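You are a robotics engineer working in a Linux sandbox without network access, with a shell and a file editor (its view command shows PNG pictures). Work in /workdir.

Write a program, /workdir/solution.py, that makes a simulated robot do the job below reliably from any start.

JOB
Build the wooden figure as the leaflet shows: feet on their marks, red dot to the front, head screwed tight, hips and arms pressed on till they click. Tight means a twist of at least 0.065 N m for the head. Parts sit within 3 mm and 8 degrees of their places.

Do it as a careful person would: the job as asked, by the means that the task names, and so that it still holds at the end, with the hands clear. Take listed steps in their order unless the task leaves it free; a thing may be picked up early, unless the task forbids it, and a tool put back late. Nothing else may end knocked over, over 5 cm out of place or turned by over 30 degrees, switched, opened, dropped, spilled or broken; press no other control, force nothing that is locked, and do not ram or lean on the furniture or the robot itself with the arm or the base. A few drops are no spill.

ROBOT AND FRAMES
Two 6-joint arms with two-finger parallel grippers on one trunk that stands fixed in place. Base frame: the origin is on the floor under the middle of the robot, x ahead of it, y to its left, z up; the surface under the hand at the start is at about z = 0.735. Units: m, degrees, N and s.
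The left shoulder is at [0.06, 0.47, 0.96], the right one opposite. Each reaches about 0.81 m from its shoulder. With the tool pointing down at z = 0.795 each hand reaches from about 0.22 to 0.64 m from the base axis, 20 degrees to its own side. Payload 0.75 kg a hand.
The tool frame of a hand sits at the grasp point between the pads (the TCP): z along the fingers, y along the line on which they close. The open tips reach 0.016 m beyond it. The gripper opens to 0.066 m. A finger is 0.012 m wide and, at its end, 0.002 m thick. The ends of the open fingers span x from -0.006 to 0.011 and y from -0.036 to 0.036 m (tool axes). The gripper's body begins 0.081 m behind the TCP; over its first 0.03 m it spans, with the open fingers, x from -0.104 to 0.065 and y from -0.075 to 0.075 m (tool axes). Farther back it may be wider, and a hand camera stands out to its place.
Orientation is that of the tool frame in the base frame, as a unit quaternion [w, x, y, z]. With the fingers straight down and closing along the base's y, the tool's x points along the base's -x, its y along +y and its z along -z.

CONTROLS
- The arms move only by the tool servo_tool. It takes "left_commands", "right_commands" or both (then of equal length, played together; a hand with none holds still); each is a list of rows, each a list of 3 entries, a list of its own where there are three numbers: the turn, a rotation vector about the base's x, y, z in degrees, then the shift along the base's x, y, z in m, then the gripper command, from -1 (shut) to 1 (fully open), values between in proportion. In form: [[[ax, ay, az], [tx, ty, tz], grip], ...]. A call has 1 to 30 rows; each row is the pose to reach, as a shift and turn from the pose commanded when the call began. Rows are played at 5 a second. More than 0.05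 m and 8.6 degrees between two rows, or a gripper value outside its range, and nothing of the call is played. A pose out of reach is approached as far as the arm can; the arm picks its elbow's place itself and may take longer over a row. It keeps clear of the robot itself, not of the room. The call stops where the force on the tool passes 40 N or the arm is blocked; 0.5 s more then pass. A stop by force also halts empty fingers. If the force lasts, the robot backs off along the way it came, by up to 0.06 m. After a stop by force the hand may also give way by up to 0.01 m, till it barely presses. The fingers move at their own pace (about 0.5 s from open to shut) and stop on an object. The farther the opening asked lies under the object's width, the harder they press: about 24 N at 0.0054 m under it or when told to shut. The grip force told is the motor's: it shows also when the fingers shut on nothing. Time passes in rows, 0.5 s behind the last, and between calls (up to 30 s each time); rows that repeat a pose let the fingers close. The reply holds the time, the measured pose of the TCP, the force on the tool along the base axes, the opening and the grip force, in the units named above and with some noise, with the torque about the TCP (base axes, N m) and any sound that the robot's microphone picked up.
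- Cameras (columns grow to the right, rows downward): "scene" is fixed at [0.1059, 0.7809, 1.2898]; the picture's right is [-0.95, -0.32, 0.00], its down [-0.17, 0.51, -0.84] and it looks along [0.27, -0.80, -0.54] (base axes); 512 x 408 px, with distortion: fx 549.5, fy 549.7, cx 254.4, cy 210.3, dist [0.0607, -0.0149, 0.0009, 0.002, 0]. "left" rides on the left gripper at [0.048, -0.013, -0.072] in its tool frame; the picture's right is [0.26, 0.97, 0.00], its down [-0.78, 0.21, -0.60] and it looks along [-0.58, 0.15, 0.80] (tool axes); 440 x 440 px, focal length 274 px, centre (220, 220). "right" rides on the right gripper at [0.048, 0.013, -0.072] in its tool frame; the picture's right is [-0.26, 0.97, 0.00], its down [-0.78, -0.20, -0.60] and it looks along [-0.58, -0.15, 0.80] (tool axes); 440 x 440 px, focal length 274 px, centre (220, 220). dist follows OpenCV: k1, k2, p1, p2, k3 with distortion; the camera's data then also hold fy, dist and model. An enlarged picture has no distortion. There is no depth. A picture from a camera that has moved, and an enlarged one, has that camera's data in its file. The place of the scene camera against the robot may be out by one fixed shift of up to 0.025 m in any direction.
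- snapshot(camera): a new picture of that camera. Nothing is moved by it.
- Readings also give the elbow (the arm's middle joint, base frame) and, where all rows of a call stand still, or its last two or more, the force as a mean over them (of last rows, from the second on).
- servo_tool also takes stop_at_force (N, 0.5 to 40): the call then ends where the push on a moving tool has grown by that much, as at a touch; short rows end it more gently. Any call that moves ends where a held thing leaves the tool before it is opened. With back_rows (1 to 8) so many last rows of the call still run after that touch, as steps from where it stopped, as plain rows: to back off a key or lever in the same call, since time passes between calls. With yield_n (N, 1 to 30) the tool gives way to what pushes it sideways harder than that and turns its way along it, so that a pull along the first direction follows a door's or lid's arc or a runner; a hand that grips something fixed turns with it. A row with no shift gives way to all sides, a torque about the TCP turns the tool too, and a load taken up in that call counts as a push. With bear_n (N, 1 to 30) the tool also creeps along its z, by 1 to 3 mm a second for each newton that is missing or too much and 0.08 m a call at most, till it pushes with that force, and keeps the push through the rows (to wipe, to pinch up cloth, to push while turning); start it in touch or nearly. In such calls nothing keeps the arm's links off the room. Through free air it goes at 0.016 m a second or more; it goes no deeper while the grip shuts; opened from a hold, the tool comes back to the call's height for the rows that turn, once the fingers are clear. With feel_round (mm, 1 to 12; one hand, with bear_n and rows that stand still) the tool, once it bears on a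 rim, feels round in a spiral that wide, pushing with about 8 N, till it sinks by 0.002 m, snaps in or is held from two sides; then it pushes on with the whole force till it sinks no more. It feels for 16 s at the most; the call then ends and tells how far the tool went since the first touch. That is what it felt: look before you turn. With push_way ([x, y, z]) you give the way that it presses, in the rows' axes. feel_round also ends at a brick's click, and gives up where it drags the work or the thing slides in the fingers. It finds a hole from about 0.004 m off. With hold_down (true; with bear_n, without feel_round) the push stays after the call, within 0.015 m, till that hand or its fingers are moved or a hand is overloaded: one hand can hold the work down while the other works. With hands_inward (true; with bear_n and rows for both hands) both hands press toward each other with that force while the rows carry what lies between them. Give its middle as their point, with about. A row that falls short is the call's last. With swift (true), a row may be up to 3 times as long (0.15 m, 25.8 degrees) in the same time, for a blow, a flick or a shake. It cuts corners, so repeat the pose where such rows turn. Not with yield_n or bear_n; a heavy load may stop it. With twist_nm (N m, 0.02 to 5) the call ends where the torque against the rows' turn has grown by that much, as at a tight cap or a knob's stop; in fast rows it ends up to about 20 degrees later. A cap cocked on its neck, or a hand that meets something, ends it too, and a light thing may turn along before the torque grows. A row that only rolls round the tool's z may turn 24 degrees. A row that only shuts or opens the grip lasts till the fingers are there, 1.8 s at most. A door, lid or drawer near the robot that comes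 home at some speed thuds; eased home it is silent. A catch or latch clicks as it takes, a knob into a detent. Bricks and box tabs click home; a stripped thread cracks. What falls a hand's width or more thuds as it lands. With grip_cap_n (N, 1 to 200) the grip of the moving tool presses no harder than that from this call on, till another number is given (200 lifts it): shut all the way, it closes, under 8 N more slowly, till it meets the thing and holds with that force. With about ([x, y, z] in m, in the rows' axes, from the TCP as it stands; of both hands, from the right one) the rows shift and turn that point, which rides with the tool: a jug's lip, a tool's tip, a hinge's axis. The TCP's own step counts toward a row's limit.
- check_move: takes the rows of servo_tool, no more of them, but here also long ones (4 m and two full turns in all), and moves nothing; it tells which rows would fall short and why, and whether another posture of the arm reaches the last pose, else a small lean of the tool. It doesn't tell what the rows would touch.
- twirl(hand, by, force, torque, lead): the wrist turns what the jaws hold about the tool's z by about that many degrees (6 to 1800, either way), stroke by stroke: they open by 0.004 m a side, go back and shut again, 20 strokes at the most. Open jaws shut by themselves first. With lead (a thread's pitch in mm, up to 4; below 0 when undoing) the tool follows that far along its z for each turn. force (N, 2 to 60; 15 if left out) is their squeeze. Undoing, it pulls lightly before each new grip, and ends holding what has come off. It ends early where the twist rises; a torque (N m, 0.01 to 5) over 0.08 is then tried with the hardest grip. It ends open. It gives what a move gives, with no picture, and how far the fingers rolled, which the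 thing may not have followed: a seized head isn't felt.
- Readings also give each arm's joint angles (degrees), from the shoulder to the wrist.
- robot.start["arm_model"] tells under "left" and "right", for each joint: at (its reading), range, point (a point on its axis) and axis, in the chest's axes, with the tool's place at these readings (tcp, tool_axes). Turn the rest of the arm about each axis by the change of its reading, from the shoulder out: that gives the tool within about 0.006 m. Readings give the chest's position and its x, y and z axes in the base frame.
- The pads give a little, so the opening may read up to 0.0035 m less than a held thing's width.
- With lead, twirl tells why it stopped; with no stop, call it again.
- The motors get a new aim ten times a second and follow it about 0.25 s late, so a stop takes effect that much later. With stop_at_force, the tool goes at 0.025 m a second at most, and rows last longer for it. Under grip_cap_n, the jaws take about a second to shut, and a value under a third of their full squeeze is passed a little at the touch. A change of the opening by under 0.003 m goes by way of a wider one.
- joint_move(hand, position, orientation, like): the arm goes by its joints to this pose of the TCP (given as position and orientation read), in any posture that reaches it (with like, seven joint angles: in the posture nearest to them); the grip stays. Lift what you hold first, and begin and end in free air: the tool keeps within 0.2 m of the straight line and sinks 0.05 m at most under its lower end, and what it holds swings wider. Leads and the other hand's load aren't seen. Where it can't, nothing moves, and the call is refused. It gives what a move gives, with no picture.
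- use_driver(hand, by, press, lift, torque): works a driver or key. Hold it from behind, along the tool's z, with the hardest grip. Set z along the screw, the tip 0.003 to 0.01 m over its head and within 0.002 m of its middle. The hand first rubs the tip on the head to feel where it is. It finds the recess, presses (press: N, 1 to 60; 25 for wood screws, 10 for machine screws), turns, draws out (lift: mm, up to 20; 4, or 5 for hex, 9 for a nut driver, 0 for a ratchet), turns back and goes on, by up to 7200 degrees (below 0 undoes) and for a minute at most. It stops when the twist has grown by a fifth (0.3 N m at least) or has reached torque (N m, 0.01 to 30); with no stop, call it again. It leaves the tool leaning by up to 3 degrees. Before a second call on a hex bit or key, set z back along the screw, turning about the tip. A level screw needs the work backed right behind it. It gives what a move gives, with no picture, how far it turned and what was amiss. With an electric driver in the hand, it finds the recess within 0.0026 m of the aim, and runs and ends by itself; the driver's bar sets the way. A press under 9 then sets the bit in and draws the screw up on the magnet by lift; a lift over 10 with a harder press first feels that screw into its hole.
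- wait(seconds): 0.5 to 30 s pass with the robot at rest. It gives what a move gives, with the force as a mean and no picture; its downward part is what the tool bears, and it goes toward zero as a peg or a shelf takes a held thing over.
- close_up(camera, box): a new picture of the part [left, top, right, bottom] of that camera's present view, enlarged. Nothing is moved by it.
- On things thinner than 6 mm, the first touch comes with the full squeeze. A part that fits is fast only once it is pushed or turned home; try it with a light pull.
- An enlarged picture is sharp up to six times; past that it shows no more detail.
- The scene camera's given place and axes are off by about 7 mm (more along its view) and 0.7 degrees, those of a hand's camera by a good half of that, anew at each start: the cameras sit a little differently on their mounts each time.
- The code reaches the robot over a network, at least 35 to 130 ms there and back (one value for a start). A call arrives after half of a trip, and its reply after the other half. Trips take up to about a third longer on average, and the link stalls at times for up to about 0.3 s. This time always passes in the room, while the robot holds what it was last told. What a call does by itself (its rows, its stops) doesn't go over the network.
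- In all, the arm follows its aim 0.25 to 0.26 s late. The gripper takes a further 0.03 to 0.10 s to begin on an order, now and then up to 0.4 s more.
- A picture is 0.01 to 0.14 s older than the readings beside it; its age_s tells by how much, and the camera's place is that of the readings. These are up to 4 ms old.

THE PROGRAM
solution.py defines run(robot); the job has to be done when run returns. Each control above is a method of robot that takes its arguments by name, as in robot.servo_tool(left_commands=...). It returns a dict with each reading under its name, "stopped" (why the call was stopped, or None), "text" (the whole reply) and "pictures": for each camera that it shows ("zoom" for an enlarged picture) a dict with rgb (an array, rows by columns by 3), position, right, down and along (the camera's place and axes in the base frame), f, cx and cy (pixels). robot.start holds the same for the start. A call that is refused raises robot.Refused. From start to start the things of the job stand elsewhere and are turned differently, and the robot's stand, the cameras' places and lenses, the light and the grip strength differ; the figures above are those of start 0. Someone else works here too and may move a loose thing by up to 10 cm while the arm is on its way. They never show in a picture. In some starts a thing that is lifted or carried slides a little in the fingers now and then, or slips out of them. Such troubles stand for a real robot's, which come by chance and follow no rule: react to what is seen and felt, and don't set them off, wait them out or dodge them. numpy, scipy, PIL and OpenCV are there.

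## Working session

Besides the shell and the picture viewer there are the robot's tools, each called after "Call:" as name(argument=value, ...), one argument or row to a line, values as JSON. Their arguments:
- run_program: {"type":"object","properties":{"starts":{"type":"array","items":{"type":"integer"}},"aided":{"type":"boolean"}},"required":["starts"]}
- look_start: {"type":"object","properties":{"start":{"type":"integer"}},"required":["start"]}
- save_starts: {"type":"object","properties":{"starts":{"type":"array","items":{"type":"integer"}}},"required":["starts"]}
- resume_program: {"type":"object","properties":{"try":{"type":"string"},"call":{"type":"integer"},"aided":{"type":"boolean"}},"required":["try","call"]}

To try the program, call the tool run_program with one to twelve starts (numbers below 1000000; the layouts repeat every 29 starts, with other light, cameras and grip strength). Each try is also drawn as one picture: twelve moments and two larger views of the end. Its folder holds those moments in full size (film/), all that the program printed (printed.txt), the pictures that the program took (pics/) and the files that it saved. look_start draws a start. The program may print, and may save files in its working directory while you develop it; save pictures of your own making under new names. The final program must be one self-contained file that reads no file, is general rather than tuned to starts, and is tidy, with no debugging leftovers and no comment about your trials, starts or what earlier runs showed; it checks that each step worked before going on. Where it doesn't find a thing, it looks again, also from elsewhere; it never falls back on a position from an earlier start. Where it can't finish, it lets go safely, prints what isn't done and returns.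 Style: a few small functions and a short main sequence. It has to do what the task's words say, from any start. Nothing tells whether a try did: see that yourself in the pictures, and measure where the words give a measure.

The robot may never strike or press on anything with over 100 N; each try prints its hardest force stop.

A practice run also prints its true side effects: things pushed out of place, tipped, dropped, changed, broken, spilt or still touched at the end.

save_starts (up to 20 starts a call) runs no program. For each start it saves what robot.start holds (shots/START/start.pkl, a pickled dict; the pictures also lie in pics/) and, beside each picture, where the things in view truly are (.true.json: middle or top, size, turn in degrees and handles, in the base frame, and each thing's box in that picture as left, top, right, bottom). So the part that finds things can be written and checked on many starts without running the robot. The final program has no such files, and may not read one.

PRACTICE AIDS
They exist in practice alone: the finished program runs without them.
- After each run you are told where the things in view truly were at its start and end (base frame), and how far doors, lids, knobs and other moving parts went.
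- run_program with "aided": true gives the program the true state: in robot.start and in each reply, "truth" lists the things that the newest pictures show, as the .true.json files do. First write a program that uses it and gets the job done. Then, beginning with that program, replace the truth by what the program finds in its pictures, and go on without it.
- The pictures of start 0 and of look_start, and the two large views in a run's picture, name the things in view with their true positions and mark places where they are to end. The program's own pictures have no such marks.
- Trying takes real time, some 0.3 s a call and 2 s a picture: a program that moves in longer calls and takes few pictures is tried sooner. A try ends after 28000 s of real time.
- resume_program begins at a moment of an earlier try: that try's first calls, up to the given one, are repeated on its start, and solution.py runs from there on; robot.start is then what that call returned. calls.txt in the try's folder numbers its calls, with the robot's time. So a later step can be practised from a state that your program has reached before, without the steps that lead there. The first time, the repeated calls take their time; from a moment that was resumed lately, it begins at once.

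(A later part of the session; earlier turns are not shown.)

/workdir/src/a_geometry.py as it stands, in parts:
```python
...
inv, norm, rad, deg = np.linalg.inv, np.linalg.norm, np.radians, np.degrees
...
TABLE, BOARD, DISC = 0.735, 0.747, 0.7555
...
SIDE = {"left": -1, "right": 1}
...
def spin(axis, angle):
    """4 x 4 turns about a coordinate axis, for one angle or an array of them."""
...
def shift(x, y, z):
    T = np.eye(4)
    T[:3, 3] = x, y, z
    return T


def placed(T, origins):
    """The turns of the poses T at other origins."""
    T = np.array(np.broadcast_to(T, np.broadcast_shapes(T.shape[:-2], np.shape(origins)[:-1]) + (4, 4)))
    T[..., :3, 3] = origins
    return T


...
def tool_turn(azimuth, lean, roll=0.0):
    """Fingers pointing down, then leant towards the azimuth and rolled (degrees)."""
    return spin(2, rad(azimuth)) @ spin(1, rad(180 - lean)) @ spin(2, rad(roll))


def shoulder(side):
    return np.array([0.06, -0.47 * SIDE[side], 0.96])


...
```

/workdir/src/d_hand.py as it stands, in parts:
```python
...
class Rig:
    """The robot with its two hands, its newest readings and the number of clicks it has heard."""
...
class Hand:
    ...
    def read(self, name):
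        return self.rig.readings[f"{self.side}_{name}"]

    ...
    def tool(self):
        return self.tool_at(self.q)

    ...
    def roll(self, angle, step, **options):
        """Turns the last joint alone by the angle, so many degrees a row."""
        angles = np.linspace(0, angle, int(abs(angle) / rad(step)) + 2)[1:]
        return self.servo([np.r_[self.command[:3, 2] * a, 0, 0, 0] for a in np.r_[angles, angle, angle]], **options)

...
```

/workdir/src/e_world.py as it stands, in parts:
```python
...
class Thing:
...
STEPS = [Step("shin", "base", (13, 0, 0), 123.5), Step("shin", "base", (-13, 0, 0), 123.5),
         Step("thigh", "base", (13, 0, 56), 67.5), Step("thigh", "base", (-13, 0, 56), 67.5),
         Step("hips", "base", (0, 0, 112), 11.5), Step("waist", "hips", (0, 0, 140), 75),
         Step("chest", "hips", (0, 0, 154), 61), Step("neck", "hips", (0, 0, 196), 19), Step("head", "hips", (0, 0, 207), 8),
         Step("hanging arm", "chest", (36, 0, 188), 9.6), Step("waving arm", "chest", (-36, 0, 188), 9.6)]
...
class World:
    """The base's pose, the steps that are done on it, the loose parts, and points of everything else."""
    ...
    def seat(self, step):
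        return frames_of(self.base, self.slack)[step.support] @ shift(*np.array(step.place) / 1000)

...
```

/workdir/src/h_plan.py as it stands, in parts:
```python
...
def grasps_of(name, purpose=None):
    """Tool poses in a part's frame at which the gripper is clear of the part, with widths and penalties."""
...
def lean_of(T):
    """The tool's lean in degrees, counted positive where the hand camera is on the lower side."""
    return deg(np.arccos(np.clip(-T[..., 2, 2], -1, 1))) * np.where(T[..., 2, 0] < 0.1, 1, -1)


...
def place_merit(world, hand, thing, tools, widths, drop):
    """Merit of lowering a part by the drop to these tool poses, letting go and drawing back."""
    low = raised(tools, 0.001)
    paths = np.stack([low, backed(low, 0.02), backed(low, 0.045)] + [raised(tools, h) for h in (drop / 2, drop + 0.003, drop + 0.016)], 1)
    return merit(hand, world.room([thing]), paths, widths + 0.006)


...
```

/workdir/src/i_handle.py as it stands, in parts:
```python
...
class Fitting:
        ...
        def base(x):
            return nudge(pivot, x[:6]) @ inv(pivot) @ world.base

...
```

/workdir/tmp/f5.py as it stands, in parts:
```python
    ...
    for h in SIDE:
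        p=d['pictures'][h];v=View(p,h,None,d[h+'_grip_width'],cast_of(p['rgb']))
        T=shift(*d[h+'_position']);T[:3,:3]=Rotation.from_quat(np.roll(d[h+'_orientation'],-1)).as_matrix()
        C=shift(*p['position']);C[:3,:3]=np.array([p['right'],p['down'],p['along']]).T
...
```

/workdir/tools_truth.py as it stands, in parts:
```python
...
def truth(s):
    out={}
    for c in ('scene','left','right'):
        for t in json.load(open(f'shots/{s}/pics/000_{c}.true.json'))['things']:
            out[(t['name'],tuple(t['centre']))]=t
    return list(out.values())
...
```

```bash
cd /workdir; cat src/h_plan.py src/i_handle.py; cat dev/common.py dev/h2.py dev/h3.py dev/sv.py; cat build.py
```

```text
# ---------------------------------------------------------------- choosing grasps and viewpoints

ALL_ROUND = np.arange(0, 360, 15)
FRONT_UP = spin(0, -np.pi / 2)

# Where the fingers meet a part (mm), the frame in which they point down at no lean, their azimuths
# in it, the width between them, how far their tips reach past that place, and a penalty for the grip.
Grip = namedtuple("Grip", "place frame azimuths width depths penalty")
GRIPS = {
    "shin": [Grip((0, 0, 45), np.eye(4), ALL_ROUND, 17.1, (9, 5), 0)],
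    "thigh": [Grip((0, 0, 39), np.eye(4), ALL_ROUND, 21.3, (10, 6), 0)],
    "hips": [Grip((0, 0, 41), np.eye(4), (0, 90, 180, 270), 4.9, (8, 5), 0),
             Grip((0, 0, 9), np.eye(4), (0, 180), 30.4, (5,), 0.6)],
    "waist": [Grip((0, 0, 7.5), np.eye(4), ALL_ROUND, 24, (4.5,), 0)],
    "chest": [Grip((0, 0, 31), np.eye(4), (0, 180), 29.2, (11,), 0),
              Grip((0, 0, 9), np.eye(4), (90, 270), 37.4, (5,), 0.8)],
    "neck": [Grip((0, 0, 6.3), np.eye(4), ALL_ROUND, 14, (3.5,), 0)],
    "head": [Grip((0, 0, 19.5), np.eye(4), ALL_ROUND, 25.7, (11, 6), 0)],
    "hanging arm": [Grip((18.7, 0, -35), spin(1, rad(72.3)) @ face, (0, 180), 11.2, (4,), 0)
                    for face in (FRONT_UP, inv(FRONT_UP))],
    "waving arm": [Grip((-15.5, 0, 1.3), spin(1, rad(4.6)) @ face, (0, 180), 13.8, (4,), 0)
                   for face in (FRONT_UP, inv(FRONT_UP))],
    "base": [Grip((0, 0, 14), np.eye(4), (90, 270), 29.6, (9,), 0)],
    "steady": [Grip((0, 0, 9), np.eye(4), (0, 180), 30.4, (12,), 0), Grip((0, 0, 9), np.eye(4), (90, 270), 50, (9,), 0.3)],
}
ROUND = ("thigh", "waist", "neck", "head")
SPARE, APPROACH = 0.013, 0.035

Grasp = namedtuple("Grasp", "tool width penalty")


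@cache
def grasps_of(name, purpose=None):
    """Tool poses in a part's frame at which the gripper is clear of the part, with widths and penalties."""
    found, tree = [], cKDTree(skin_of(SHAPES[name]))
    for grip in GRIPS[purpose or name]:
        for azimuth, lean, depth in itertools.product(grip.azimuths, np.arange(-70, 91, 10), grip.depths):
            pad = shift(0 if name == "head" else -0.0033, 0, (depth - 16) / 1000)
            T = shift(*np.array(grip.place) / 1000) @ grip.frame @ tool_turn(azimuth, lean) @ pad
            centres = apply(T, BALLS[:, :3] + np.outer(BALLS[:, 4], [0, grip.width / 2000 + 0.0015, 0]))
            if (tree.query(centres, distance_upper_bound=0.05)[0] > BALLS[:, 3]).all():
                found.append((T, grip.width / 1000, grip.penalty + 0.25 * (depth < grip.depths[0])))
    return Grasp(*map(np.array, zip(*found)))


def merit(hand, room, paths, openings):
    """How good each path of tool poses (n x k) is for reach and clearance; -inf where it will not do."""
    keys = np.c_[np.rint(paths[:, 0, :3].reshape(len(paths), -1) * 3000), np.rint(openings * 1e4)] + 0.0
    _, first, back = np.unique(keys, axis=0, return_index=True, return_inverse=True)
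    q, reach = hand.solve(paths[first])
    reach, gaps, openings = reach.min(1), np.full(len(first), 0.03), openings[first]
    for k, opening in itertools.product(range(q.shape[1]), np.unique(openings)):
        alive = (reach > rad(2)) & (gaps > 0.0004) & (openings == opening)
        if alive.any():
            gaps[alive] = np.minimum(gaps[alive], room.clearance(hand, q[alive, k], opening, lift=0.004))
    score = np.minimum(reach / rad(18), 1) + 1.5 * np.sqrt(np.clip(gaps / 0.008, 0, 1))
    return np.where((reach > rad(2)) & (gaps > 0.0004), score, -np.inf)[back.ravel()]


def lean_of(T):
    """The tool's lean in degrees, counted positive where the hand camera is on the lower side."""
    return deg(np.arccos(np.clip(-T[..., 2, 2], -1, 1))) * np.where(T[..., 2, 0] < 0.1, 1, -1)


Plan = namedtuple("Plan", "score hand grasp width goal")


def pick_merit(world, hand, thing, grasps):
    tools = thing.pose @ grasps.tool
    paths = np.stack([tools, backed(tools, 0.015), backed(tools, APPROACH), raised(tools, 0.03)], 1)
    return merit(hand, world.room(), paths, grasps.width + SPARE) - grasps.penalty - 0.4 * (lean_of(tools) / 45) ** 2


def place_merit(world, hand, thing, tools, widths, drop):
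    """Merit of lowering a part by the drop to these tool poses, letting go and drawing back."""
    low = raised(tools, 0.001)
    paths = np.stack([low, backed(low, 0.02), backed(low, 0.045)] + [raised(tools, h) for h in (drop / 2, drop + 0.003, drop + 0.016)], 1)
    return merit(hand, world.room([thing]), paths, widths + 0.006)


def plans_for(world, hands, thing, goals, drop, upright=False):
    """Ways to take a part from where it is to one of the goal poses with one grasp, best first."""
    grasps, plans = grasps_of(thing.name), []
    for hand in hands:
        picks = pick_merit(world, hand, thing, grasps)
        g, k = (a.ravel() for a in np.meshgrid(np.arange(len(goals)), np.flatnonzero(picks > -np.inf)))
        tools = goals[g] @ grasps.tool[k]
        fits = abs(lean_of(tools)) < (2 if upright else 120)
        g, k, tools = g[fits], k[fits], tools[fits]
        if len(k):
            score = picks[k] + place_merit(world, hand, thing, tools, grasps.width[k], drop)
            score -= 0.5 * np.minimum(abs(lean_of(tools) - 28) / 45, 1.5) ** 2
            order = np.argsort(-score)
            best = set(order[:6]) | set(order[np.unique(g[order], return_index=True)[1]])
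            plans += [Plan(score[n], hand, grasps.tool[k[n]], grasps.width[k[n]], goals[g[n]])
                      for n in best if score[n] > -np.inf]
    return sorted(plans, key=lambda plan: -plan.score)


def free_spots(world, thing, radius):
    """Places on the table with that much room around them, the handiest for both hands first."""
    x, y = grid(np.arange(0.24, 0.56, 0.01), np.arange(-0.2, 0.3, 0.01))
    spots = np.c_[x, y, 0 * x + TABLE]
    low, tall = (cKDTree(points[points[:, 2] > TABLE + height, :2]).query(spots[:, :2])[0] - radius
                 for points in [world.room([thing]).tree.data] for height in (0.0, 0.12))
    far = np.max([norm((spots - shoulder(side))[:, :2], axis=1) for side in SIDE], 0)
    score = np.minimum(low, 0.04) + 0.5 * np.minimum(tall, 0.13) - 0.3 * np.maximum(far, 0.56) - np.maximum(0.27 - x, 0)
    chosen = []
    for k in np.argsort(-score):
        if low[k] > 0.008 and all(norm(spots[k] - spot) > 0.035 for spot in chosen):
            chosen.append(spots[k])
    return chosen


def relay_plan(world, hands, thing, onward):
    """A way to stand a part elsewhere on the table, so that onward(part there) finds good plans for it."""
    rest = shift(0, 0, 0.0075) @ spin(0, np.pi / 2) if thing.name.endswith("arm") else np.eye(4)
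    footprint = apply(rest, skin_of(thing.shape))
    rest = shift(*-(footprint.min(0) + footprint.max(0))[:2] / 2, 0) @ rest
    found, pose = [], thing.pose
    for spot in free_spots(world, thing, np.ptp(footprint[:, :2], axis=0).max() / 2)[:8]:
        goals = shift(*spot) @ spin(2, rad(ALL_ROUND[::2])) @ rest
        for plan in plans_for(world, hands, thing, goals, 0.01)[5::2][:1 if thing.name in ROUND else 6]:
            thing.pose = plan.goal
            found += [(min(plan.score, after.score), plan) for after in onward()[:1]]
            thing.pose = pose
        if any(score > 3.5 for score, _ in found):
            break
    return max(found, key=lambda f: f[0])[1] if found else None


def observer_post(world, hand, tools, point):
    """A pose from which the other hand sees the point from the side while this hand passes these poses."""
    observer = hand.other
    azimuth, lean, roll, distance, dip = grid(ALL_ROUND, (5, 20, 35, 50), (-35, 0, 35), (0.17, 0.22, 0.29), (4, 20))
    poses = observer.aimed(point, tool_turn(azimuth, lean, roll), distance, dip)
    q, reach = observer.solve(poses)
    sight = unit((poses @ observer.mount)[:, :3, 3] - point)
    own = unit(((tools[0] @ hand.mount)[:3, 3] - point) * [1, 1, 0])
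    score = (2 * np.minimum(abs(sight @ np.cross(own, UP)), 0.9) - 2.5 * abs(sight[:, 2] - 0.2) - 3 * distance
             + 0.4 * np.minimum(reach / rad(15), 1) - abs(roll) / 300 - 0.05 * abs(q - observer.q).max(1))
    worker = hand.solve(tools)[0]
    things = [thing.skin for thing in world.figure + world.loose if thing is not hand.held]
    room = Room([world.fixed, arm_skin(hand, worker, 0.04)] + things)
    blinds = Room([arm_skin(hand, worker[0], hand.opening, 0)] + things)
    order = np.argsort(-np.where(reach > rad(4), score, -99))[:(reach > rad(4)).sum()]
    for batch in np.array_split(order, len(order) // 60 + 1):
        rays = point + sight[batch, None] * np.linspace(0.03, 0.15, 21)[:, None]
        good = (room.clearance(observer, q[batch], observer.opening) > 0.014) & (blinds.distance(rays).min(1) > 0.006)
        if good.any():
            return poses[batch[good.argmax()]]
    raise Trouble("there is no place to watch from")


# ---------------------------------------------------------------- picking parts up and putting them on

TIGHT = 0.11
COARSE, FINE = [0.008, 0.006, 0.004, 0.003, 0.002], [0.003, 0.002, 0.0012, 0.0007, 0.0005]


def turns_of(name):
    """Turns about its upright axis that leave a part as it is."""
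    return spin(2, rad(ALL_ROUND if name in ROUND else [0, 180] if name == "hips" else [0]))


def share(support):
    """The share of an outline that was found in the pictures."""
    good, total = np.sum(support, 0)
    return good / max(total, 25)


def refind(world, hand, thing, reaches):
    """Corrects the pose of a loose part from a close look; tells how much of its outline was found."""
    view = hand.look(thing.middle, 0.022 + norm(thing.skin - thing.middle, axis=1).max())
    around, centre = world.background([thing]), shift(*thing.middle)

    def moved(x):
        return nudge(centre, x) @ inv(centre) @ thing.pose

    result = fit([view], lambda x: [view.bodies([(thing.shape, moved(x))] + around)],
                 [0.006, 0.006, 0.06, 0.004, 0.004, 0.0007], reaches)
    thing.pose = moved(result.x)
    return share([result.support[0][0]])


def pick(world, plan, thing):
    hand = plan.hand
    hand.open_to(plan.width + SPARE)
    travel(world, hand, backed(thing.pose @ plan.grasp, APPROACH), 0.003)
    if refind(world, hand, thing, COARSE + FINE[2:]) < 0.45:
        raise Trouble(f"the {thing.name} is not where it was")
    hand.settle(backed(thing.pose @ plan.grasp, 0.018), 0.002, 2)
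    refind(world, hand, thing, FINE)
    hand.line(backed(thing.pose @ plan.grasp, 0.002), 0.008)
    hand.settle(thing.pose @ plan.grasp, 0.001)
    hand.open_to(0)
    if not -0.0045 < hand.opening - plan.width < 0.002:
        hand.open_to(plan.width + SPARE)
        hand.line(backed(hand.tool, APPROACH))
        raise Trouble(f"the fingers did not get hold of the {thing.name}")
    hand.held, hand.hold = thing, inv(hand.tool) @ thing.pose
    hand.hold[:3, 3] = np.where([0, 1, 0], inv(plan.grasp)[:3, 3], hand.hold[:3, 3])
    hand.line(raised(hand.tool, 0.03), 0.008)


def let_go(hand, width):
    hand.held.pose = hand.tool @ hand.hold
    hand.held = None
    hand.open_to(width + 0.007)
    hand.line(backed(hand.tool, 0.045))


def set_down(world, plan):
    hand = plan.hand
    travel(world, hand, raised(plan.goal @ inv(hand.hold), 0.02), 0.002)
    hand.settle(raised(plan.goal @ inv(hand.hold), 0.004), 0.0015, 2)
    hand.line(raised(plan.goal @ inv(hand.hold), -0.002), 0.003, touching=True)
    thing = hand.held
    let_go(hand, plan.width)
    thing.pose = placed(plan.goal, np.r_[thing.pose[:2, 3], plan.goal[2, 3]])


class Fitting:
    """Puts the part in one hand onto the figure, while the other hand's camera watches from the side."""

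    def __init__(self, world, plan, step):
        self.world, self.hand, self.step, self.width = world, plan.hand, step, plan.width
        self.thing = plan.hand.held
        self.turn = inv(world.seat(step)) @ plan.goal
        self.slide, self.bias = step.slide / 1000, np.zeros(6)

    def tool_at(self, height):
        """The tool pose that holds the part in line, at a height above its seat."""
        return self.world.seat(self.step) @ shift(0, 0, height) @ self.turn @ inv(self.hand.hold)

    def miss(self):
        """Where the part is, as a turn and shift from its seat in the seat's axes."""
        return gap(self.turn, inv(self.world.seat(self.step)) @ self.hand.tool @ self.hand.hold)

    def measure(self, windows, reaches):
        """Fits the figure and the held part to pictures of the windows (hand, point, radius)."""
        world, hand = self.world, self.hand
        views = [looker.look(point, radius) for looker, point, radius in windows]
        part, pivot = hand.tool @ hand.hold, shift(*windows[0][1])
        around = [(BACKGROUND[thing.name], thing.pose) for thing in world.loose if thing is not self.thing]

        def base(x):
            return nudge(pivot, x[:6]) @ inv(pivot) @ world.base

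        def scene(x):
            things = [(self.thing.shape, nudge(part, x[6:12]))] + world.bodies(base(x), x[18:]) + around
            return [view.bodies(things, nudge(view.camera, x[12:18] * (looker is not hand)))
                    for view, (looker, _, _) in zip(views, windows)]

        spread = np.r_[0.004, 0.004, 0.02, [0.003] * 2, 0.002, [0.05] * 3, [0.002] * 3, [0.004] * 3, [0.002] * 3, SLACK]
        result = fit(views, scene, spread, reaches, np.r_[np.zeros(12), self.bias, world.slack])
        self.debug(views, scene(result.x), result)
        world.base, world.slack = base(result.x), result.x[18:]
        hand.hold, self.bias = inv(hand.tool) @ nudge(part, result.x[6:12]), result.x[12:18]
        if self.thing.name in ROUND:
            self.turn = spin(2, heading((inv(world.seat(self.step)) @ hand.tool @ hand.hold)[:, 0]))
        return share([s[0] for s in result.support]), share([b for s in result.support for b in s[1:2 + len(world.done)]])

    def debug(self, *a):
        pass

    def close_look(self):
        hand, name = self.hand, self.thing.name
        point = (hand.tool @ hand.hold)[:3, 3] + (-0.005 if name.endswith("arm") else 0.008) * UP
        windows = [(looker, point, 0.035 if name in ("neck", "waist") else 0.05) for looker in (hand, hand.other)]
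        if name.endswith("arm"):
            windows = [(hand, point - 0.025 * UP, 0.07), (hand.other, point, 0.025),
                       (hand.other, apply(self.world.base, 0.18 * UP), 0.07)]
        return self.measure(windows, FINE)

    def approach(self):
        """Brings the part over the tip and the other hand to its post, and lines the part up."""
        world, hand = self.world, self.hand
        hover, seated = self.tool_at(self.slide + 0.016), self.tool_at(0)
        passes = np.array([hover, self.tool_at(self.slide / 2), seated, backed(seated, 0.045)])
        post = observer_post(world, hand, passes, world.tip(self.step))
        travel(world, hand, hover, 0.003)
        travel(world, hand.other, post, 0.01)
        centre = (world.tip(self.step) + world.base[:3, 3]) / 2
        part, figure = self.measure([(looker, centre + 0.01 * UP, 0.07 + 0.7 * (centre[2] - DISC))
                                     for looker in (hand, hand.other)], COARSE)
        if part < 0.3 or figure < 0.3:
            raise Trouble("the figure or the held part is not where it should be")
        self.close_look()
        hand.settle(self.tool_at(self.slide + 0.006), 0.0015, 2)

    def engage(self):
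        """Lowers the part till the tip is inside it."""
        hand = self.hand
        for attempt in range(8):
            self.close_look()
            hand.settle(self.tool_at(self.slide + 0.003), 0.0008, 3)
            hand.line(self.tool_at(self.slide - 0.007), 0.003, touching=True)
            if self.miss()[5] < self.slide - 0.005:
                return
            self.close_look()
            if self.miss()[5] < self.slide - 0.0015 and norm(self.miss()[3:5]) < 0.0016:
                return
            hand.line(raised(hand.tool, 0.007))
        raise Trouble(f"the {self.thing.name} does not go on")

    def lower(self, height):
        """Slides the part down to a height above its seat, in stages that keep it in line."""
        now = self.miss()[5]
        for stage in np.linspace(now, height, int((now - height) / 0.03) + 2)[1:]:
            self.hand.line(self.tool_at(stage), 0.006, touching=True)

    def press(self):
        """Pushes the part down harder and harder, keeping it in line, till it clicks."""
        clicks, lead = self.hand.rig.clicks, np.zeros(6)
        for depth in np.arange(0.003, 0.04, 0.004):
            self.hand.line(nudge(self.tool_at(-depth), lead), 0.004, touching=True)
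            if self.hand.rig.clicks > clicks:
                return self.hand.line(self.tool_at(0))
            lead[:5] += 0.7 * gap(self.hand.tool, self.tool_at(0))[:5]
        raise Trouble(f"the {self.thing.name} does not click")


def swept_by(hand):
    """Joint angles that the last joint passes in a whole stroke."""
    return np.c_[np.tile(hand.q[:5], (12, 1)), rad(np.arange(-165, 180, 30))]


def steady(world, hand):
    """Takes hold of the figure by its hips, clear of the other hand's strokes."""
    hips, grasps = world.figure[5], grasps_of("hips", "steady")
    room = Room([world.room().tree.data, arm_skin(hand.other, swept_by(hand.other), 0.04)])
    tools = hips.pose @ grasps.tool
    score = merit(hand, room, np.stack([backed(tools, back) for back in (0, 0.02, APPROACH + 0.01)], 1), grasps.width + SPARE)
    score -= grasps.penalty + abs(lean_of(tools) - 70) / 60
    if score.max() == -np.inf:
        raise Trouble("the hips cannot be held")
    grasp, width = grasps.tool[score.argmax()], grasps.width[score.argmax()]
    hand.open_to(width + SPARE)
    travel(world, hand, backed(hips.pose @ grasp, APPROACH + 0.01), 0.003)
    hand.line(backed(hips.pose @ grasp, 0.002), 0.008)
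    hand.settle(hips.pose @ grasp, 0.001)
    hand.open_to(0)
    if abs(hand.opening - width) > 0.006:
        raise Trouble("the fingers did not get hold of the hips")


def screw_on(world, hand, head, width):
    """Turns the head in long strokes till a fresh grip can no longer turn it with the tightening twist."""
    grip = raised(hand.tool, -0.003)
    steady(world, hand.other)
    trial = False
    for stroke in range(16):
        angle, step = (rad(40), 4) if trial else (rad(160) - hand.q[5], 18)
        firm = "torque" in (hand.roll(angle, step, twist_nm=TIGHT)["stopped"] or "")
        if firm and trial:
            return
        trial = firm
        hand.open_to(width + 0.011)
        hand.roll(rad(-150) - hand.q[5], 23)
        hand.settle(grip @ spin(2, heading((inv(grip) @ hand.tool)[:, 0])), 0.0025, 2)
        hand.open_to(0)
        if abs(hand.opening - width) > 0.006:
            raise Trouble("the head is not between the fingers")
    raise Trouble("the head does not get tight")


def put_on(world, hands, step):
    def plans(thing):
        return plans_for(world, hands, thing, world.seat(step) @ turns_of(step.name), step.slide / 1000, step.name == "head")

    thing = next(thing for thing in world.loose if thing.name == step.name)
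    if not plans(thing):
        plan = relay_plan(world, hands, thing, lambda: plans(thing))
        travel_home(world, plan.hand.other)
        pick(world, plan, thing)
        set_down(world, plan)
    plan = plans(thing)[0]
    travel_home(world, plan.hand.other)
    pick(world, plan, thing)
    fitting = Fitting(world, plan, step)
    fitting.approach()
    return fitting
# ======== DEV ========
import pickle,time,traceback,os,sys
np.set_printoptions(precision=2,suppress=True,linewidth=200)
MM=np.array([57.2958]*3+[1000]*3)
class D: n=0;calls=0;rig=None;truth={};log=None;tag='';views=[];save_fits=True
def dbg(*a):
    if D.log is None: D.log=open('log.txt','a',buffering=1)
    print(f"[{D.calls} {D.rig.readings.get('time_s',0) if D.rig else 0:.0f}s cpu{time.process_time():.0f}]",*a,file=D.log)
_call=Rig.call
def call(self,control,**k):
    D.rig=self;r=_call(self,control,**k);D.calls+=1
    for t in r.get('truth') or []: D.truth[(t['name'],)+((tuple(np.round(t['centre'],2)),) if t['name'] in('thigh','shin with foot') else ())]=t
    extra=[l for l in r['text'].split('\n') if l and not l.startswith(('time_s','left_','right_','chest ','left joints allow','right joints allow','truth')) ]
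    if control in('snapshot','close_up'): extra=[l for l in extra if 'click' in l or 'sound' in l or 'thud' in l]
    if extra or r['stopped']: dbg('   ',control,{a:b for a,b in k.items() if 'commands' not in a},r['stopped'],' | '.join(extra)[:600])
    return r
Rig.call=call
def overlay(view,bodies):
    im=view.rgb.copy()
    for r in visible_edges(view,bodies,6):
        u=view.project(apply(bodies[int(r[0])][1],r[2:5]));cv2.circle(im,tuple(np.rint(u*8).astype(int)),7,[(0,255,0),(255,0,255),(255,0,0),(0,255,255),(255,0,0)][int(r[1])],-1,cv2.LINE_AA,3)
    return im[::-1,::-1].copy()
def shot(name,ims):
    os.makedirs('dbg',exist_ok=True);D.n+=1
    cv2.imwrite(f'dbg/{D.calls:04d}_{D.n:03d}_{name}.jpg',np.hstack(ims)[...,::-1],[1,88])
def checkpoint(name,rig,world,**extra):
    st=dict(hands=[{k:v for k,v in h.__dict__.items() if k not in('rig','held','look')} for h in rig.hands],held=[world.loose.index(h.held) if h.held in world.loose else None for h in rig.hands],
            things=[{k:v for k,v in t.__dict__.items() if k!='shape'} for t in world.loose],ndone=len(world.done),world={k:v for k,v in world.__dict__.items() if k not in('done','loose')},
            readings={k:v for k,v in rig.readings.items() if k not in('pictures','arm_model')},calls=D.calls,extra=extra)
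    pickle.dump(st,open(f'ck_{D.calls:04d}.pkl','wb'));dbg('CHECKPOINT',name,D.calls)
def restore(robot,path):
    st=pickle.load(open(path,'rb'));robot.start.update({**st['readings'],**robot.start});rig=Rig(robot);world=World();D.calls=st['calls'];D.rig=rig
    things=[]
    for d in st['things']: t=Thing(d['name'],d['pose']);t.__dict__.update(d);things.append(t)
    world.__dict__.update(st['world'])
    if 'nbuilt' in st: world.base=things[0].pose;n=st['nbuilt'];world.done=STEPS[:n];world.loose=things[1+n:]
    else: world.done=STEPS[:st['ndone']];world.loose=things
    for h,d,k in zip(rig.hands,st['hands'],st['held']): h.__dict__.update(d);h.held=None if k is None else things[k]
    return rig,world,st['extra']
def tr(name):
    t=[t for t in D.rig.readings.get('truth') or [] if t['name']==name]
    return t and (t[0]['centre'],t[0].get('yaw'),t[0].get('tilt'))
NAMES={'shin with foot':'shin','thigh':'thigh','waist ball':'waist','chest piece':'chest','neck':'neck','hips with spine':'hips','head':'head','hanging arm':'hanging arm','waving arm':'waving arm'}
def truth_world(world,truth):
    world.loose=[];fixed=[]
    for t in truth:
        n=NAMES.get(t['name']);c=t['centre'];R=spin(2,rad(t.get('yaw',0)+180))
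        if n and n.endswith('arm'):
            mid=(11.9,-43.6) if n[0]=='h' else (-34.9,20.4)
            world.loose.append(Thing(n,shift(c[0],c[1],.7425)@R@spin(0,np.pi/2)@shift(-mid[0]/1e3,0,-mid[1]/1e3)))
        elif n:
            h={'shin':56,'thigh':56,'waist':14,'chest':42,'neck':11,'hips':103,'head':34}[n]/2000
            world.loose.append(Thing(n,shift(*c)@R@spin(0,rad(t['tilt']))@shift(0,-.009*(n=='shin'),-h)))
        elif 'board' in t['name']:
            s=t['size'];fixed.append(apply(shift(c[0],c[1],TABLE)@R,Lump(box((-s[0]*500,s[0]*500),(-s[1]*500,s[1]*500),(0,12))).skin))
        elif t['name']=='leaflet':
            u,v=np.mgrid[-.21:.21:.008,-1:1:.02];fixed.append(apply(shift(c[0],c[1],TABLE)@R,np.c_[u.ravel(),v.ravel()*.0965,(1-abs(v.ravel()))*.265]))
        elif 'shirt' in t['name']:
            u,v=np.mgrid[-.12:.12:.008,-.11:.11:.008];fixed.append(np.c_[c[0]+u.ravel(),c[1]+v.ravel(),0*u.ravel()+.8])
    world.fixed=np.vstack(fixed)
def fdebug(self,views,scene,r):
    shot(self.thing.name.split()[0],[overlay(v,b) for v,b in zip(views,scene)]);n=len(self.world.figure)
    dbg('  fit fig',r.x[:6]*MM,'part',r.x[6:12]*MM,'obs',r.x[12:18]*MM,'hips',r.x[18:24]*MM,'chest',r.x[24:]*MM,[(s[0].astype(int).tolist(),s[1:n+1].sum(0).astype(int).tolist()) for s in r.support])
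Fitting.debug=fdebug
def wrap_log(owner,name,fmt):
    f=getattr(owner,name) if owner else globals()[name]
    def g(*a,**k):
        r=f(*a,**k);s=fmt(r,*a,**k)
        if s: dbg(name,s)
        return r
    if owner: setattr(owner,name,g)
    else: globals()[name]=g
wrap_log(Fitting,'measure',lambda r,s,*a,**k:f'{np.round(r,2)} miss {s.miss()*MM}')
wrap_log(Fitting,'engage',lambda r,s:f'miss {s.miss()*MM}')
wrap_log(Fitting,'lower',lambda r,s,h:f'{h} miss {s.miss()*MM} F {s.hand.read("contact_force")}')
wrap_log(None,'plans_for',lambda r,w,h,t,*a,**k:f'{t.name} '+(f'{r[0].hand.side} score {r[0].score:.2f} lean {lean_of(t.pose@r[0].grasp):.0f}->{lean_of(r[0].goal@r[0].grasp):.0f}' if r else 'none'))
wrap_log(None,'pick',lambda r,w,p,t:f'{t.name} width {p.hand.opening*1e3:.1f}/{p.width*1e3:.1f} hold err {gap(inv(p.grasp),p.hand.hold)*MM}')
_refind=refind
def refind(world,hand,thing,reaches):
    p=thing.pose.copy();look=hand.look;V=[];hand.look=lambda *a:V.append(look(*a)) or V[-1]
    try: r=_refind(world,hand,thing,reaches)
    finally: del hand.look
    shot('find',[overlay(V[0],V[0].bodies([(thing.shape,thing.pose)]+world.background([thing])))]);dbg('refind',thing.name,round(r,2),gap(p,thing.pose)*MM);return r
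def tr(name):
    t=[t for t in D.rig.readings.get('truth') or [] if t['name']==name]
    return t and (t[0]['centre'],t[0].get('yaw'))
def finish(f):
    world=f.world;let_go(f.hand,f.width);f.thing.pose=seat_of(world,f.step)@f.turn;world.loose.remove(f.thing);world.built.append(f.thing)
    B=world.base.pose;world.move_figure(shift(*B[:2,3],DISC)@spin(2,heading(B[:,0])))
wrap_log(Hand,'roll',lambda r,h,a,s,**k:k and f'{deg(a):.0f} q6 {deg(h.q[5]):.0f} M {h.read("moment")}')
def run(robot):
    rig,world,ex=restore(robot,'/workdir/runs/013_start20/ck_0470.pkl')
    try:
        h=rig.hands[0];step=STEPS[8];f=Fitting(world,Plan(0,h,None,ex['width'],seat_of(world,step)@ex['turn']),step);f.bias=ex['bias']
        h.line(f.tool_at(f.slide+0.012));h.take_command();h.other.take_command()
        f.engage();screw_on(world,h,f.thing,f.width)
        finish(f);h.other.open_to(0.045);h.other.line(backed(h.other.tool,0.045))
        for k in (9,10):
            checkpoint(f'step{k}',rig,world)
            f=put_on(world,rig.hands,STEPS[k]);f.engage();f.lower(0.002);f.close_look();f.press();dbg('pressed',f.miss()*MM);f.close_look();finish(f)
        for h in rig.hands: travel_home(world,h)
    except Exception: dbg(traceback.format_exc());print('EXC')
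def finish(f):
    world=f.world;let_go(f.hand,f.width);world.loose.remove(f.thing);world.done.append(f.step);world.base=level(world.base)
def run(robot):
    rig,world,ex=restore(robot,'/workdir/runs/017_start20/ck_0537.pkl')
    try:
        for k in (9,10):
            checkpoint(f'step{k}',rig,world)
            f=put_on(world,rig.hands,STEPS[k]);f.engage();f.lower(0.002);f.close_look();f.press();dbg('pressed',f.miss()*MM);f.close_look();finish(f)
        for h in rig.hands: travel_home(world,h)
    except Exception: dbg(traceback.format_exc());print('EXC')
def pack(V): return [(None,{k:x for k,x in v.__dict__.items() if k in('rgb','f','centre','size','camera','cast')},[T for _,T in v.fingers]+[inv(v.camera)@T for _,T in v.other_hand]) for v in V]
def run(robot):
    rig=Rig(robot);world=World();D.rig=rig;hands=rig.hands
    try:
        calibrate(world,rig.hands);checkpoint('cal',rig,world)
        wide=[hand.look() for hand,_ in visit(world,covering_views(world,hands,plane((0.2,-0.32),(0.67,0.43),0.04,TABLE).reshape(-1,3),11))]
        map_table(world,wide);spots=wooden_spots(world,wide);dbg('spots',len(spots));close=[]
        world.fixed=np.vstack([world.fixed]+[spots+[0,0,h] for h in np.arange(0,.11,.01)])
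        for hand,points in visit(world,covering_views(world,hands,spots+0.025*UP,12)):
            wide.append(hand.look());close+=[hand.look(p,0.06) for p in points];dbg(len(points))
        checkpoint('views',rig,world)
        pickle.dump((pack(wide+close),list(D.truth.values()),world.base),open('survey.pkl','wb'))
    except Exception: dbg(traceback.format_exc());print('EXC')
import glob,sys
src=''.join(open(f).read() for f in sorted(glob.glob('/workdir/src/*.py')))
if len(sys.argv)>1: src+='\n\n'+open('/workdir/dev/common.py').read()+'\n\n'+open(f'/workdir/dev/{sys.argv[1]}.py').read()
open('/workdir/solution.py','w').write(src);compile(src,'solution.py','exec');print(len(src.splitlines()),'lines')
```

```bash
cd /workdir; cat tmp/lib.py tmp/t8.py tools_truth.py; ls runs | tail -30; ls shots/0 shots/0/pics; cat montage.py
```

```text
import glob,pickle,sys
exec(''.join(open(f).read() for f in sorted(glob.glob('/workdir/src/*.py'))))
np.set_printoptions(precision=2,suppress=True,linewidth=200)
def load(path):
    data,truth=pickle.load(open(path,'rb'))[:2];views=[]
    for side,d,poses in data:
        v=View.__new__(View);v.__dict__.update(d)
        if v.f<280: v.cast=colour_cast(v.rgb)
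        v.fingers=list(zip(PLAIN_FINGERS,poses[:2]));v.other_hand=[(s,v.camera@T) for s,T in zip(PLAIN_FINGERS+[GRIPPER_BODY],poses[2:])];views.append(v)
    return views,truth
def sheet(ims,cols,scale=1,path='/workdir/tmp/m.png'):
    ims=[cv2.resize(np.ascontiguousarray(i),None,fx=scale,fy=scale,interpolation=cv2.INTER_AREA) for i in ims];ims+=[ims[0]*0]*(-len(ims)%cols)
    cv2.imwrite(path,np.vstack([np.hstack(ims[k:k+cols]) for k in range(0,len(ims),cols)])[...,::-1])
exec(open('/workdir/dev/common.py').read().split('def fdebug')[0].split("def tr(name)")[1].split('\n',3)[3])
STARTS=(0,1,3,4,5,6,11,13,18,19,21)
def tworld(truth):
    w=World();truth_world(w,truth);return w
def overlay(view,bodies,step=5):
    im=view.rgb.copy()
    for r in visible_edges(view,bodies,step):
        u=view.project(apply(bodies[int(r[0])][1],r[2:5]));cv2.circle(im,tuple(np.rint(u*8).astype(int)),7,[(0,255,0),(255,0,255),(255,0,0),(0,255,255),(255,0,0)][int(r[1])],-1,cv2.LINE_AA,3)
    return im[::-1,::-1].copy()
exec(open('/workdir/tmp/lib.py').read())
import time
for s in [int(a) for a in sys.argv[1:]]:
    path=f'runs/020_start{s}/survey.pkl';V,truth=load(path);w=World();w.base=pickle.load(open(path,'rb'))[2]
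    wide=[v for v in V if v.f<280];close=[v for v in V if v.f>=280];t=time.time();o=[];hit=set();n=[]
    parts=[t for t in truth if t['name'] in NAMES];C=np.array([t['centre'] for t in parts])[:,:2]
    for k in (11,30,30):
        if missing_parts(w): map_table(w,wide[:k]);S=wooden_spots(w,wide[:k]);adopt_parts(w,close,S);n.append((len(S),len(w.loose)))
    for g in w.loose:
        d=norm(C-g.middle[:2],axis=1);j=d.argmin();ok=d[j]<.02 and NAMES[parts[j]['name']]==g.name;tl=deg(np.arccos(g.pose[2,2]))
        if ok: hit.add(j)
        o.append(f"{g.name[:3]}{'' if ok else '!!!!'} {g.score:.2f}"+(f" {tl:.0f}/{parts[j]['tilt']}" if ok and abs(tl-parts[j]['tilt'])>1.5 else '')+(f" y{deg(wrap(heading(g.pose[:,0])-rad(parts[j]['yaw']+180))):.0f}" if g.name=='chest' and ok else ''))
    print(s,'%.0fs'%(time.time()-t),n,', '.join(sorted(o)),'MISS',[parts[j]['name'] for j in range(len(parts)) if j not in hit])
import json,glob,pickle,numpy as np
def truth(s):
    out={}
    for c in ('scene','left','right'):
        for t in json.load(open(f'shots/{s}/pics/000_{c}.true.json'))['things']:
            out[(t['name'],tuple(t['centre']))]=t
    return list(out.values())
if __name__=='__main__':
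  for s in range(29):
    d=pickle.load(open(f'shots/{s}/start.pkl','rb'))
    print('==',s,'scene',d['pictures']['scene']['position'], 'L',d['left_position'],'R',d['right_position'])
    for t in sorted(truth(s),key=lambda t:t['name']):
        print('   %-18s'%t['name'],t['centre'],'yaw',t.get('yaw'),'tilt',t.get('tilt'),t.get('foot_top_z'))
011_start0
011_start12
011_start3
012_start20
012_start7
013_start20
014_start20
015_start20
016_start20
017_start20
018_start20
019_start0
019_start1
019_start11
019_start13
019_start18
019_start19
019_start21
019_start3
019_start4
019_start5
019_start6
020_start0
020_start1
020_start13
020_start18
020_start21
020_start4
020_start5
020_start6
shots/0:
pics
start.pkl

shots/0/pics:
000_left.json
000_left.png
000_left.true.json
000_right.json
000_right.png
000_right.true.json
000_scene.json
000_scene.png
000_scene.true.json
import sys
from PIL import Image
def montage(files,out,cols=3,scale=1.0):
    ims=[Image.open(f).convert('RGB') for f in files]
    if scale!=1: ims=[i.resize((int(i.width*scale),int(i.height*scale)),Image.LANCZOS) for i in ims]
    w=max(i.width for i in ims);h=max(i.height for i in ims)
    cols=min(cols,len(ims))
    im=Image.new('RGB',(w*cols,h*((len(ims)+cols-1)//cols)))
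    for k,i in enumerate(ims): im.paste(i,((k%cols)*w,(k//cols)*h))
    im.save(out)
if __name__=='__main__':
    montage(sys.argv[4:],sys.argv[1],int(sys.argv[2]),float(sys.argv[3]))
```

View /workdir/start0/pics/000_scene.png

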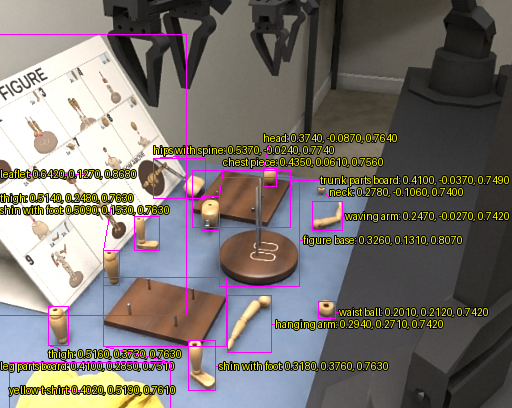

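```bash
cd /workdir; mkdir -p bak/ctx5_start; cp -r src dev bak/ctx5_start/; cat > tmp/dry0.py <<'EOF'
exec(open('/workdir/tmp/lib.py').read())
from tools_truth import truth
class Fake:
    class Refused(Exception): pass
    def __init__(s):
        s.start={}
        for side in SIDE:
            T=placed(tool_turn(25*SIDE[side],10),[0.3,-0.38*SIDE[side],1.08]);s.put(s.start,side,T);s.start[side+'_grip_width']=0.066
    @staticmethod
    def put(d,side,T):
        d[side+'_position']=T[:3,3].tolist();d[side+'_orientation']=np.roll(Rotation.from_matrix(T[:3,:3]).as_quat(),1).tolist()
EOF
cat > tmp/t9.py <<'EOF'
import sys;sys.path.insert(0,'/workdir')
exec(open('/workdir/tmp/dry0.py').read())
rig=Rig(Fake());H=rig.hands
w=World();w.fixed=np.zeros((1,3))
def best(hand,step,sel):
    g=grasps_of(step.name);t=Thing(step.name,np.eye(4));seat=w.seat(step)
    k=np.flatnonzero(sel(g.tool));tools=(seat@g.tool[k])
    return place_merit(w,hand,t,tools,g.width[k],step.slide/1000).max()
flat=spin(0,np.pi/2)
for yaw in (90,):
  print('yaw',yaw,' head L R | hang L R | wave L R | neck L R | shin L R')
  for y in (-0.05,0,0.05,0.1,0.15):
    for x in (0.24,0.27,0.3,0.33,0.36,0.39,0.42,0.45):
        w.base=shift(x,y,DISC)@spin(2,rad(yaw));o=[]
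        for n,sel in ((8,lambda T:abs(lean_of(T))<2),(9,lambda T:abs(lean_of(flat@T))<25),(10,lambda T:abs(lean_of(flat@T))<25),(7,lambda T:abs(lean_of(T))<35),(1,lambda T:abs(lean_of(T))<35)):
            w.done=STEPS[:n];o+=['%4.1f %4.1f'%tuple(best(h,STEPS[n],sel) for h in H)]
        print(x,y,'%.2f %.2f'%tuple(norm((w.base[:3,3]-shoulder(s))[:2]) for s in SIDE),' | '.join(o))
EOF
time python3 tmp/t9.py; python3 - <<'EOF'
import sys;sys.path.insert(0,'/workdir')
from tools_truth import truth
for s in range(29):
    t={x['name']:x for x in truth(s)}
    f=lambda n:(' '.join('%5.2f'%v for v in t[n]['centre'][:2])+' %4.0f'%t[n].get('yaw',0)) if n in t else '-'
    print(s,'base',f('figure base'),'| trunk',f('trunk parts board'),'| leg',f('leg parts board'),'| head',f('head'),'| leaf',f('leaflet'))
EOF
```

```text
yaw 90  head L R | hang L R | wave L R | neck L R | shin L R
0.24 -0.05 0.55 0.46 -inf  2.5 |  1.4  1.4 |  2.0  2.4 |  2.0  2.1 |  2.1  2.5
0.27 -0.05 0.56 0.47 -inf  2.5 |  1.4  1.4 |  2.0  2.4 |  2.0  2.1 |  2.1  2.5
0.3 -0.05 0.57 0.48 -inf  2.5 |  1.4  1.4 |  2.0  2.4 |  1.9  2.1 |  2.1  2.5
0.33 -0.05 0.59 0.50 -inf  2.5 |  1.4  1.4 |  2.0  2.4 |  1.9  2.1 |  2.1  2.5
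0.36 -0.05 0.60 0.52 -inf  2.5 |  1.6  1.6 |  1.9  2.4 |  1.9  2.1 |  2.1  2.5
0.39 -0.05 0.62 0.53 -inf  1.7 |  1.6  1.6 |  1.9  2.4 |  1.8  2.0 |  2.0  2.5
0.42 -0.05 0.63 0.55 -inf -inf |  1.6  1.6 |  1.9  2.4 |  1.8  2.0 |  1.9  2.5
0.45 -0.05 0.65 0.57 -inf -inf |  1.6  1.6 |  1.8  2.4 |  1.6  1.9 |  1.7  2.5
0.24 0 0.50 0.50  2.5  2.5 |  1.4  1.4 |  2.2  2.4 |  2.1  2.1 |  2.3  2.5
0.27 0 0.51 0.51  2.5  2.5 |  1.4  1.4 |  2.2  2.4 |  2.1  2.1 |  2.3  2.5
0.3 0 0.53 0.53  2.1  2.1 |  1.4  1.4 |  2.2  2.4 |  2.0  2.0 |  2.3  2.5
0.33 0 0.54 0.54 -inf -inf |  1.4  1.4 |  2.2  2.4 |  2.0  2.0 |  2.3  2.5
0.36 0 0.56 0.56 -inf -inf |  1.6  1.4 |  2.2  2.4 |  2.0  2.0 |  2.1  2.5
0.39 0 0.57 0.57 -inf -inf |  1.6  1.4 |  2.2  2.4 |  1.9  1.9 |  2.1  2.5
0.42 0 0.59 0.59 -inf -inf |  1.6  1.4 |  2.1  2.4 |  1.9  1.9 |  2.1  2.5
0.45 0 0.61 0.61 -inf -inf |  1.6  1.2 |  2.1  2.4 |  1.9  1.8 |  2.1  2.5
0.24 0.05 0.46 0.55  2.5 -inf |  1.4  1.0 |  2.3  2.4 |  2.1  2.0 |  2.5  2.5
0.27 0.05 0.47 0.56  2.5 -inf |  1.4  1.0 |  2.3  2.4 |  2.1  2.0 |  2.5  2.5
0.3 0.05 0.48 0.57  2.5 -inf |  1.4  1.0 |  2.3  2.4 |  2.1  1.9 |  2.5  2.5
0.33 0.05 0.50 0.59  2.5 -inf |  1.4  1.0 |  2.3  2.4 |  2.1  1.9 |  2.5  2.5
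0.36 0.05 0.52 0.60  2.5 -inf |  1.6  0.9 |  2.3  2.4 |  2.1  1.9 |  2.4  2.5
0.39 0.05 0.53 0.62  1.7 -inf |  1.6  0.8 |  2.3  2.4 |  2.0  1.8 |  2.3  2.5
0.42 0.05 0.55 0.63 -inf -inf |  1.6  0.7 |  2.3  2.4 |  2.0  1.8 |  2.1  2.5
0.45 0.05 0.57 0.65 -inf -inf |  1.6  0.5 |  2.3  2.4 |  1.9  1.6 |  2.1  2.5
0.24 0.1 0.41 0.60  2.5 -inf |  1.4 -inf |  2.3  2.4 |  2.1  1.9 |  2.5  2.5
0.27 0.1 0.43 0.61  2.5 -inf |  1.4 -inf |  2.3  2.4 |  2.1  1.9 |  2.5  2.5
0.3 0.1 0.44 0.62  2.5 -inf |  1.4 -inf |  2.4  2.4 |  2.1  1.8 |  2.5  2.5
0.33 0.1 0.46 0.63  2.5 -inf |  1.4 -inf |  2.4  2.4 |  2.1  1.8 |  2.5  2.5
0.36 0.1 0.48 0.64  2.5 -inf |  1.6 -inf |  2.4  2.4 |  2.1  1.7 |  2.5  2.5
0.39 0.1 0.50 0.66  2.5 -inf |  1.6 -inf |  2.4  2.4 |  2.1  1.4 |  2.5  2.5
0.42 0.1 0.52 0.67  2.5 -inf |  1.6 -inf |  2.4  2.4 |  2.1 -inf |  2.5  2.3
0.45 0.1 0.54 0.69 -inf -inf |  1.6 -inf |  2.4  2.4 |  2.0 -inf |  2.3  1.6
0.24 0.15 0.37 0.65  2.5 -inf |  1.4 -inf |  2.3  2.4 |  2.1  1.7 |  2.5  2.5
0.27 0.15 0.38 0.65  2.5 -inf |  1.4 -inf |  2.4  2.4 |  2.1  1.5 |  2.5  2.5
0.3 0.15 0.40 0.66  2.5 -inf |  1.4 -inf |  2.4  2.4 |  2.1  1.1 |  2.5  2.5
0.33 0.15 0.42 0.68  2.5 -inf |  1.4 -inf |  2.4  2.4 |  2.1 -inf |  2.5  2.3
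0.36 0.15 0.44 0.69  2.5 -inf |  1.6 -inf |  2.4  2.4 |  2.1 -inf |  2.5  2.0
0.39 0.15 0.46 0.70  2.5 -inf |  1.6 -inf |  2.4  2.4 |  2.1 -inf |  2.5 -inf
0.42 0.15 0.48 0.72  2.5 -inf |  1.6 -inf |  2.4  2.4 |  2.1 -inf |  2.5 -inf
0.45 0.15 0.50 0.73  2.5 -inf |  1.6 -inf |  2.4  2.4 |  2.1 -inf |  2.5 -inf
0 base  0.33  0.13  -83 | trunk  0.41 -0.04  -90 | leg  0.41  0.28  -90 | head  0.37 -0.09  -90 | leaf  0.64  0.13  -90
1 base  0.36  0.09  -90 | trunk  0.46 -0.09  -90 | leg  0.46  0.27  -99 | head  0.42 -0.14  -90 | leaf  0.68  0.09  -86
2 base  0.42  0.09  -88 | trunk  0.47 -0.08  -93 | leg  0.45  0.23  -81 | head  0.44 -0.15  -28 | leaf  0.67  0.03  -90
3 base  0.34  0.12  -89 | trunk  0.43 -0.05  -86 | leg  0.41  0.30  -80 | head  0.40 -0.10  -86 | leaf  0.64  0.11  -90
4 base  0.50  0.09   88 | trunk  0.47 -0.08  -87 | leg  0.45  0.23  -88 | head  0.42 -0.13 -170 | leaf  0.69  0.05  -89
5 base  0.33  0.14  -87 | trunk  0.41 -0.04  -90 | leg  0.41  0.28  -90 | head  0.37 -0.09  -90 | leaf  0.64  0.10  -89
6 base  0.39  0.09  -90 | trunk  0.47 -0.09  -93 | leg  0.46  0.26  -87 | head  0.37 -0.15    9 | leaf  0.69  0.04  -90
7 base  0.41  0.07  -88 | trunk  0.47 -0.09  -86 | leg  0.46  0.25  -89 | head  0.43 -0.14 -119 | leaf  0.68  0.07  -91
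8 base  0.39  0.03  -84 | trunk  0.46 -0.14  -90 | leg  0.46  0.23  -79 | head  0.42 -0.17   31 | leaf  0.69 -0.01  -90
9 base  0.40  0.03 -171 | trunk  0.46 -0.14  -90 | leg  0.46  0.18  -90 | head  0.42 -0.19  -90 | leaf  0.69 -0.02  -89
10 base  0.28  0.13 -177 | trunk  0.41 -0.04  -90 | leg  0.40  0.29  -90 | head  0.38 -0.06  -25 | leaf  0.64  0.10  -90
11 base  0.39  0.04  -90 | trunk  0.46 -0.14  -90 | leg  0.46  0.18  -90 | head  0.42 -0.19  -90 | leaf -
12 base  0.37  0.08  -93 | trunk  0.48 -0.10  -86 | leg  0.46  0.23  -90 | head  0.45 -0.16  -86 | leaf  0.70  0.12  -90
13 base  0.54  0.07  174 | trunk  0.57 -0.10  -94 | leg  0.56  0.23  -90 | head  0.53 -0.15  -94 | leaf -
14 base  0.40  0.03 -100 | trunk  0.46 -0.14  -90 | leg  0.46  0.18  -90 | head  0.44 -0.14  -45 | leaf  0.69 -0.01  -88
15 base  0.43 -0.03    5 | trunk  0.56 -0.19  -90 | leg  0.59  0.13  -88 | head  0.51 -0.25  -90 | leaf -
16 base  0.43  0.14  -95 | trunk  0.54 -0.05  -86 | leg  0.51  0.28  -90 | head  0.51 -0.10  -86 | leaf  0.74  0.09  -88
17 base  0.36  0.01    5 | trunk  0.51 -0.14  -90 | leg  0.53  0.22  -92 | head  0.47 -0.19  -90 | leaf -
18 base  0.47  0.09 -169 | trunk  0.46 -0.09  -90 | leg  0.45  0.23  -92 | head  0.44 -0.10   28 | leaf  0.68  0.02  -90
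19 base  0.39 -0.01  -90 | trunk  0.47 -0.18  -86 | leg  0.46  0.15  -84 | head  0.43 -0.24  -86 | leaf -
20 base  0.38  0.08  -87 | trunk  0.48 -0.09  -84 | leg  0.46  0.23  -90 | head  0.44 -0.10  133 | leaf  0.69  0.04  -92
21 base  0.47  0.00 -135 | trunk  0.41 -0.17 -135 | leg  0.63  0.05 -135 | head  0.34 -0.19   34 | leaf  0.66 -0.24 -135
22 base  0.37  0.08  -85 | trunk  0.46 -0.09  -90 | leg  0.46  0.23  -90 | head  0.42 -0.14  -90 | leaf  0.69  0.07  -90
23 base  0.38 -0.02  -88 | trunk  0.47 -0.20  -91 | leg  0.46  0.14  -90 | head  0.44 -0.26  102 | leaf -
24 base  0.31 -0.02 -174 | trunk  0.46 -0.19  -90 | leg  0.46  0.14  -90 | head  0.42 -0.24  -90 | leaf  0.69 -0.06  -92
25 base  0.36  0.03   -1 | trunk  0.46 -0.14  -90 | leg  0.45  0.20  -85 | head  0.43 -0.14   46 | leaf  0.70 -0.01  -90
26 base  0.38  0.09  -84 | trunk  0.46 -0.09  -90 | leg  0.46  0.23  -90 | head  0.44 -0.15   21 | leaf  0.68  0.07  -93
27 base  0.47  0.09 -178 | trunk  0.46 -0.09  -90 | leg  0.46  0.23  -90 | head  0.41 -0.12  -87 | leaf  0.68  0.04  -88
28 base  0.36 -0.03  -87 | trunk  0.46 -0.19  -90 | leg  0.46  0.12  -98 | head  0.42 -0.24  -90 | leaf  0.69 -0.06  -90
real	0m9.849s
user	0m9.821s
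sys	0m0.084s
```

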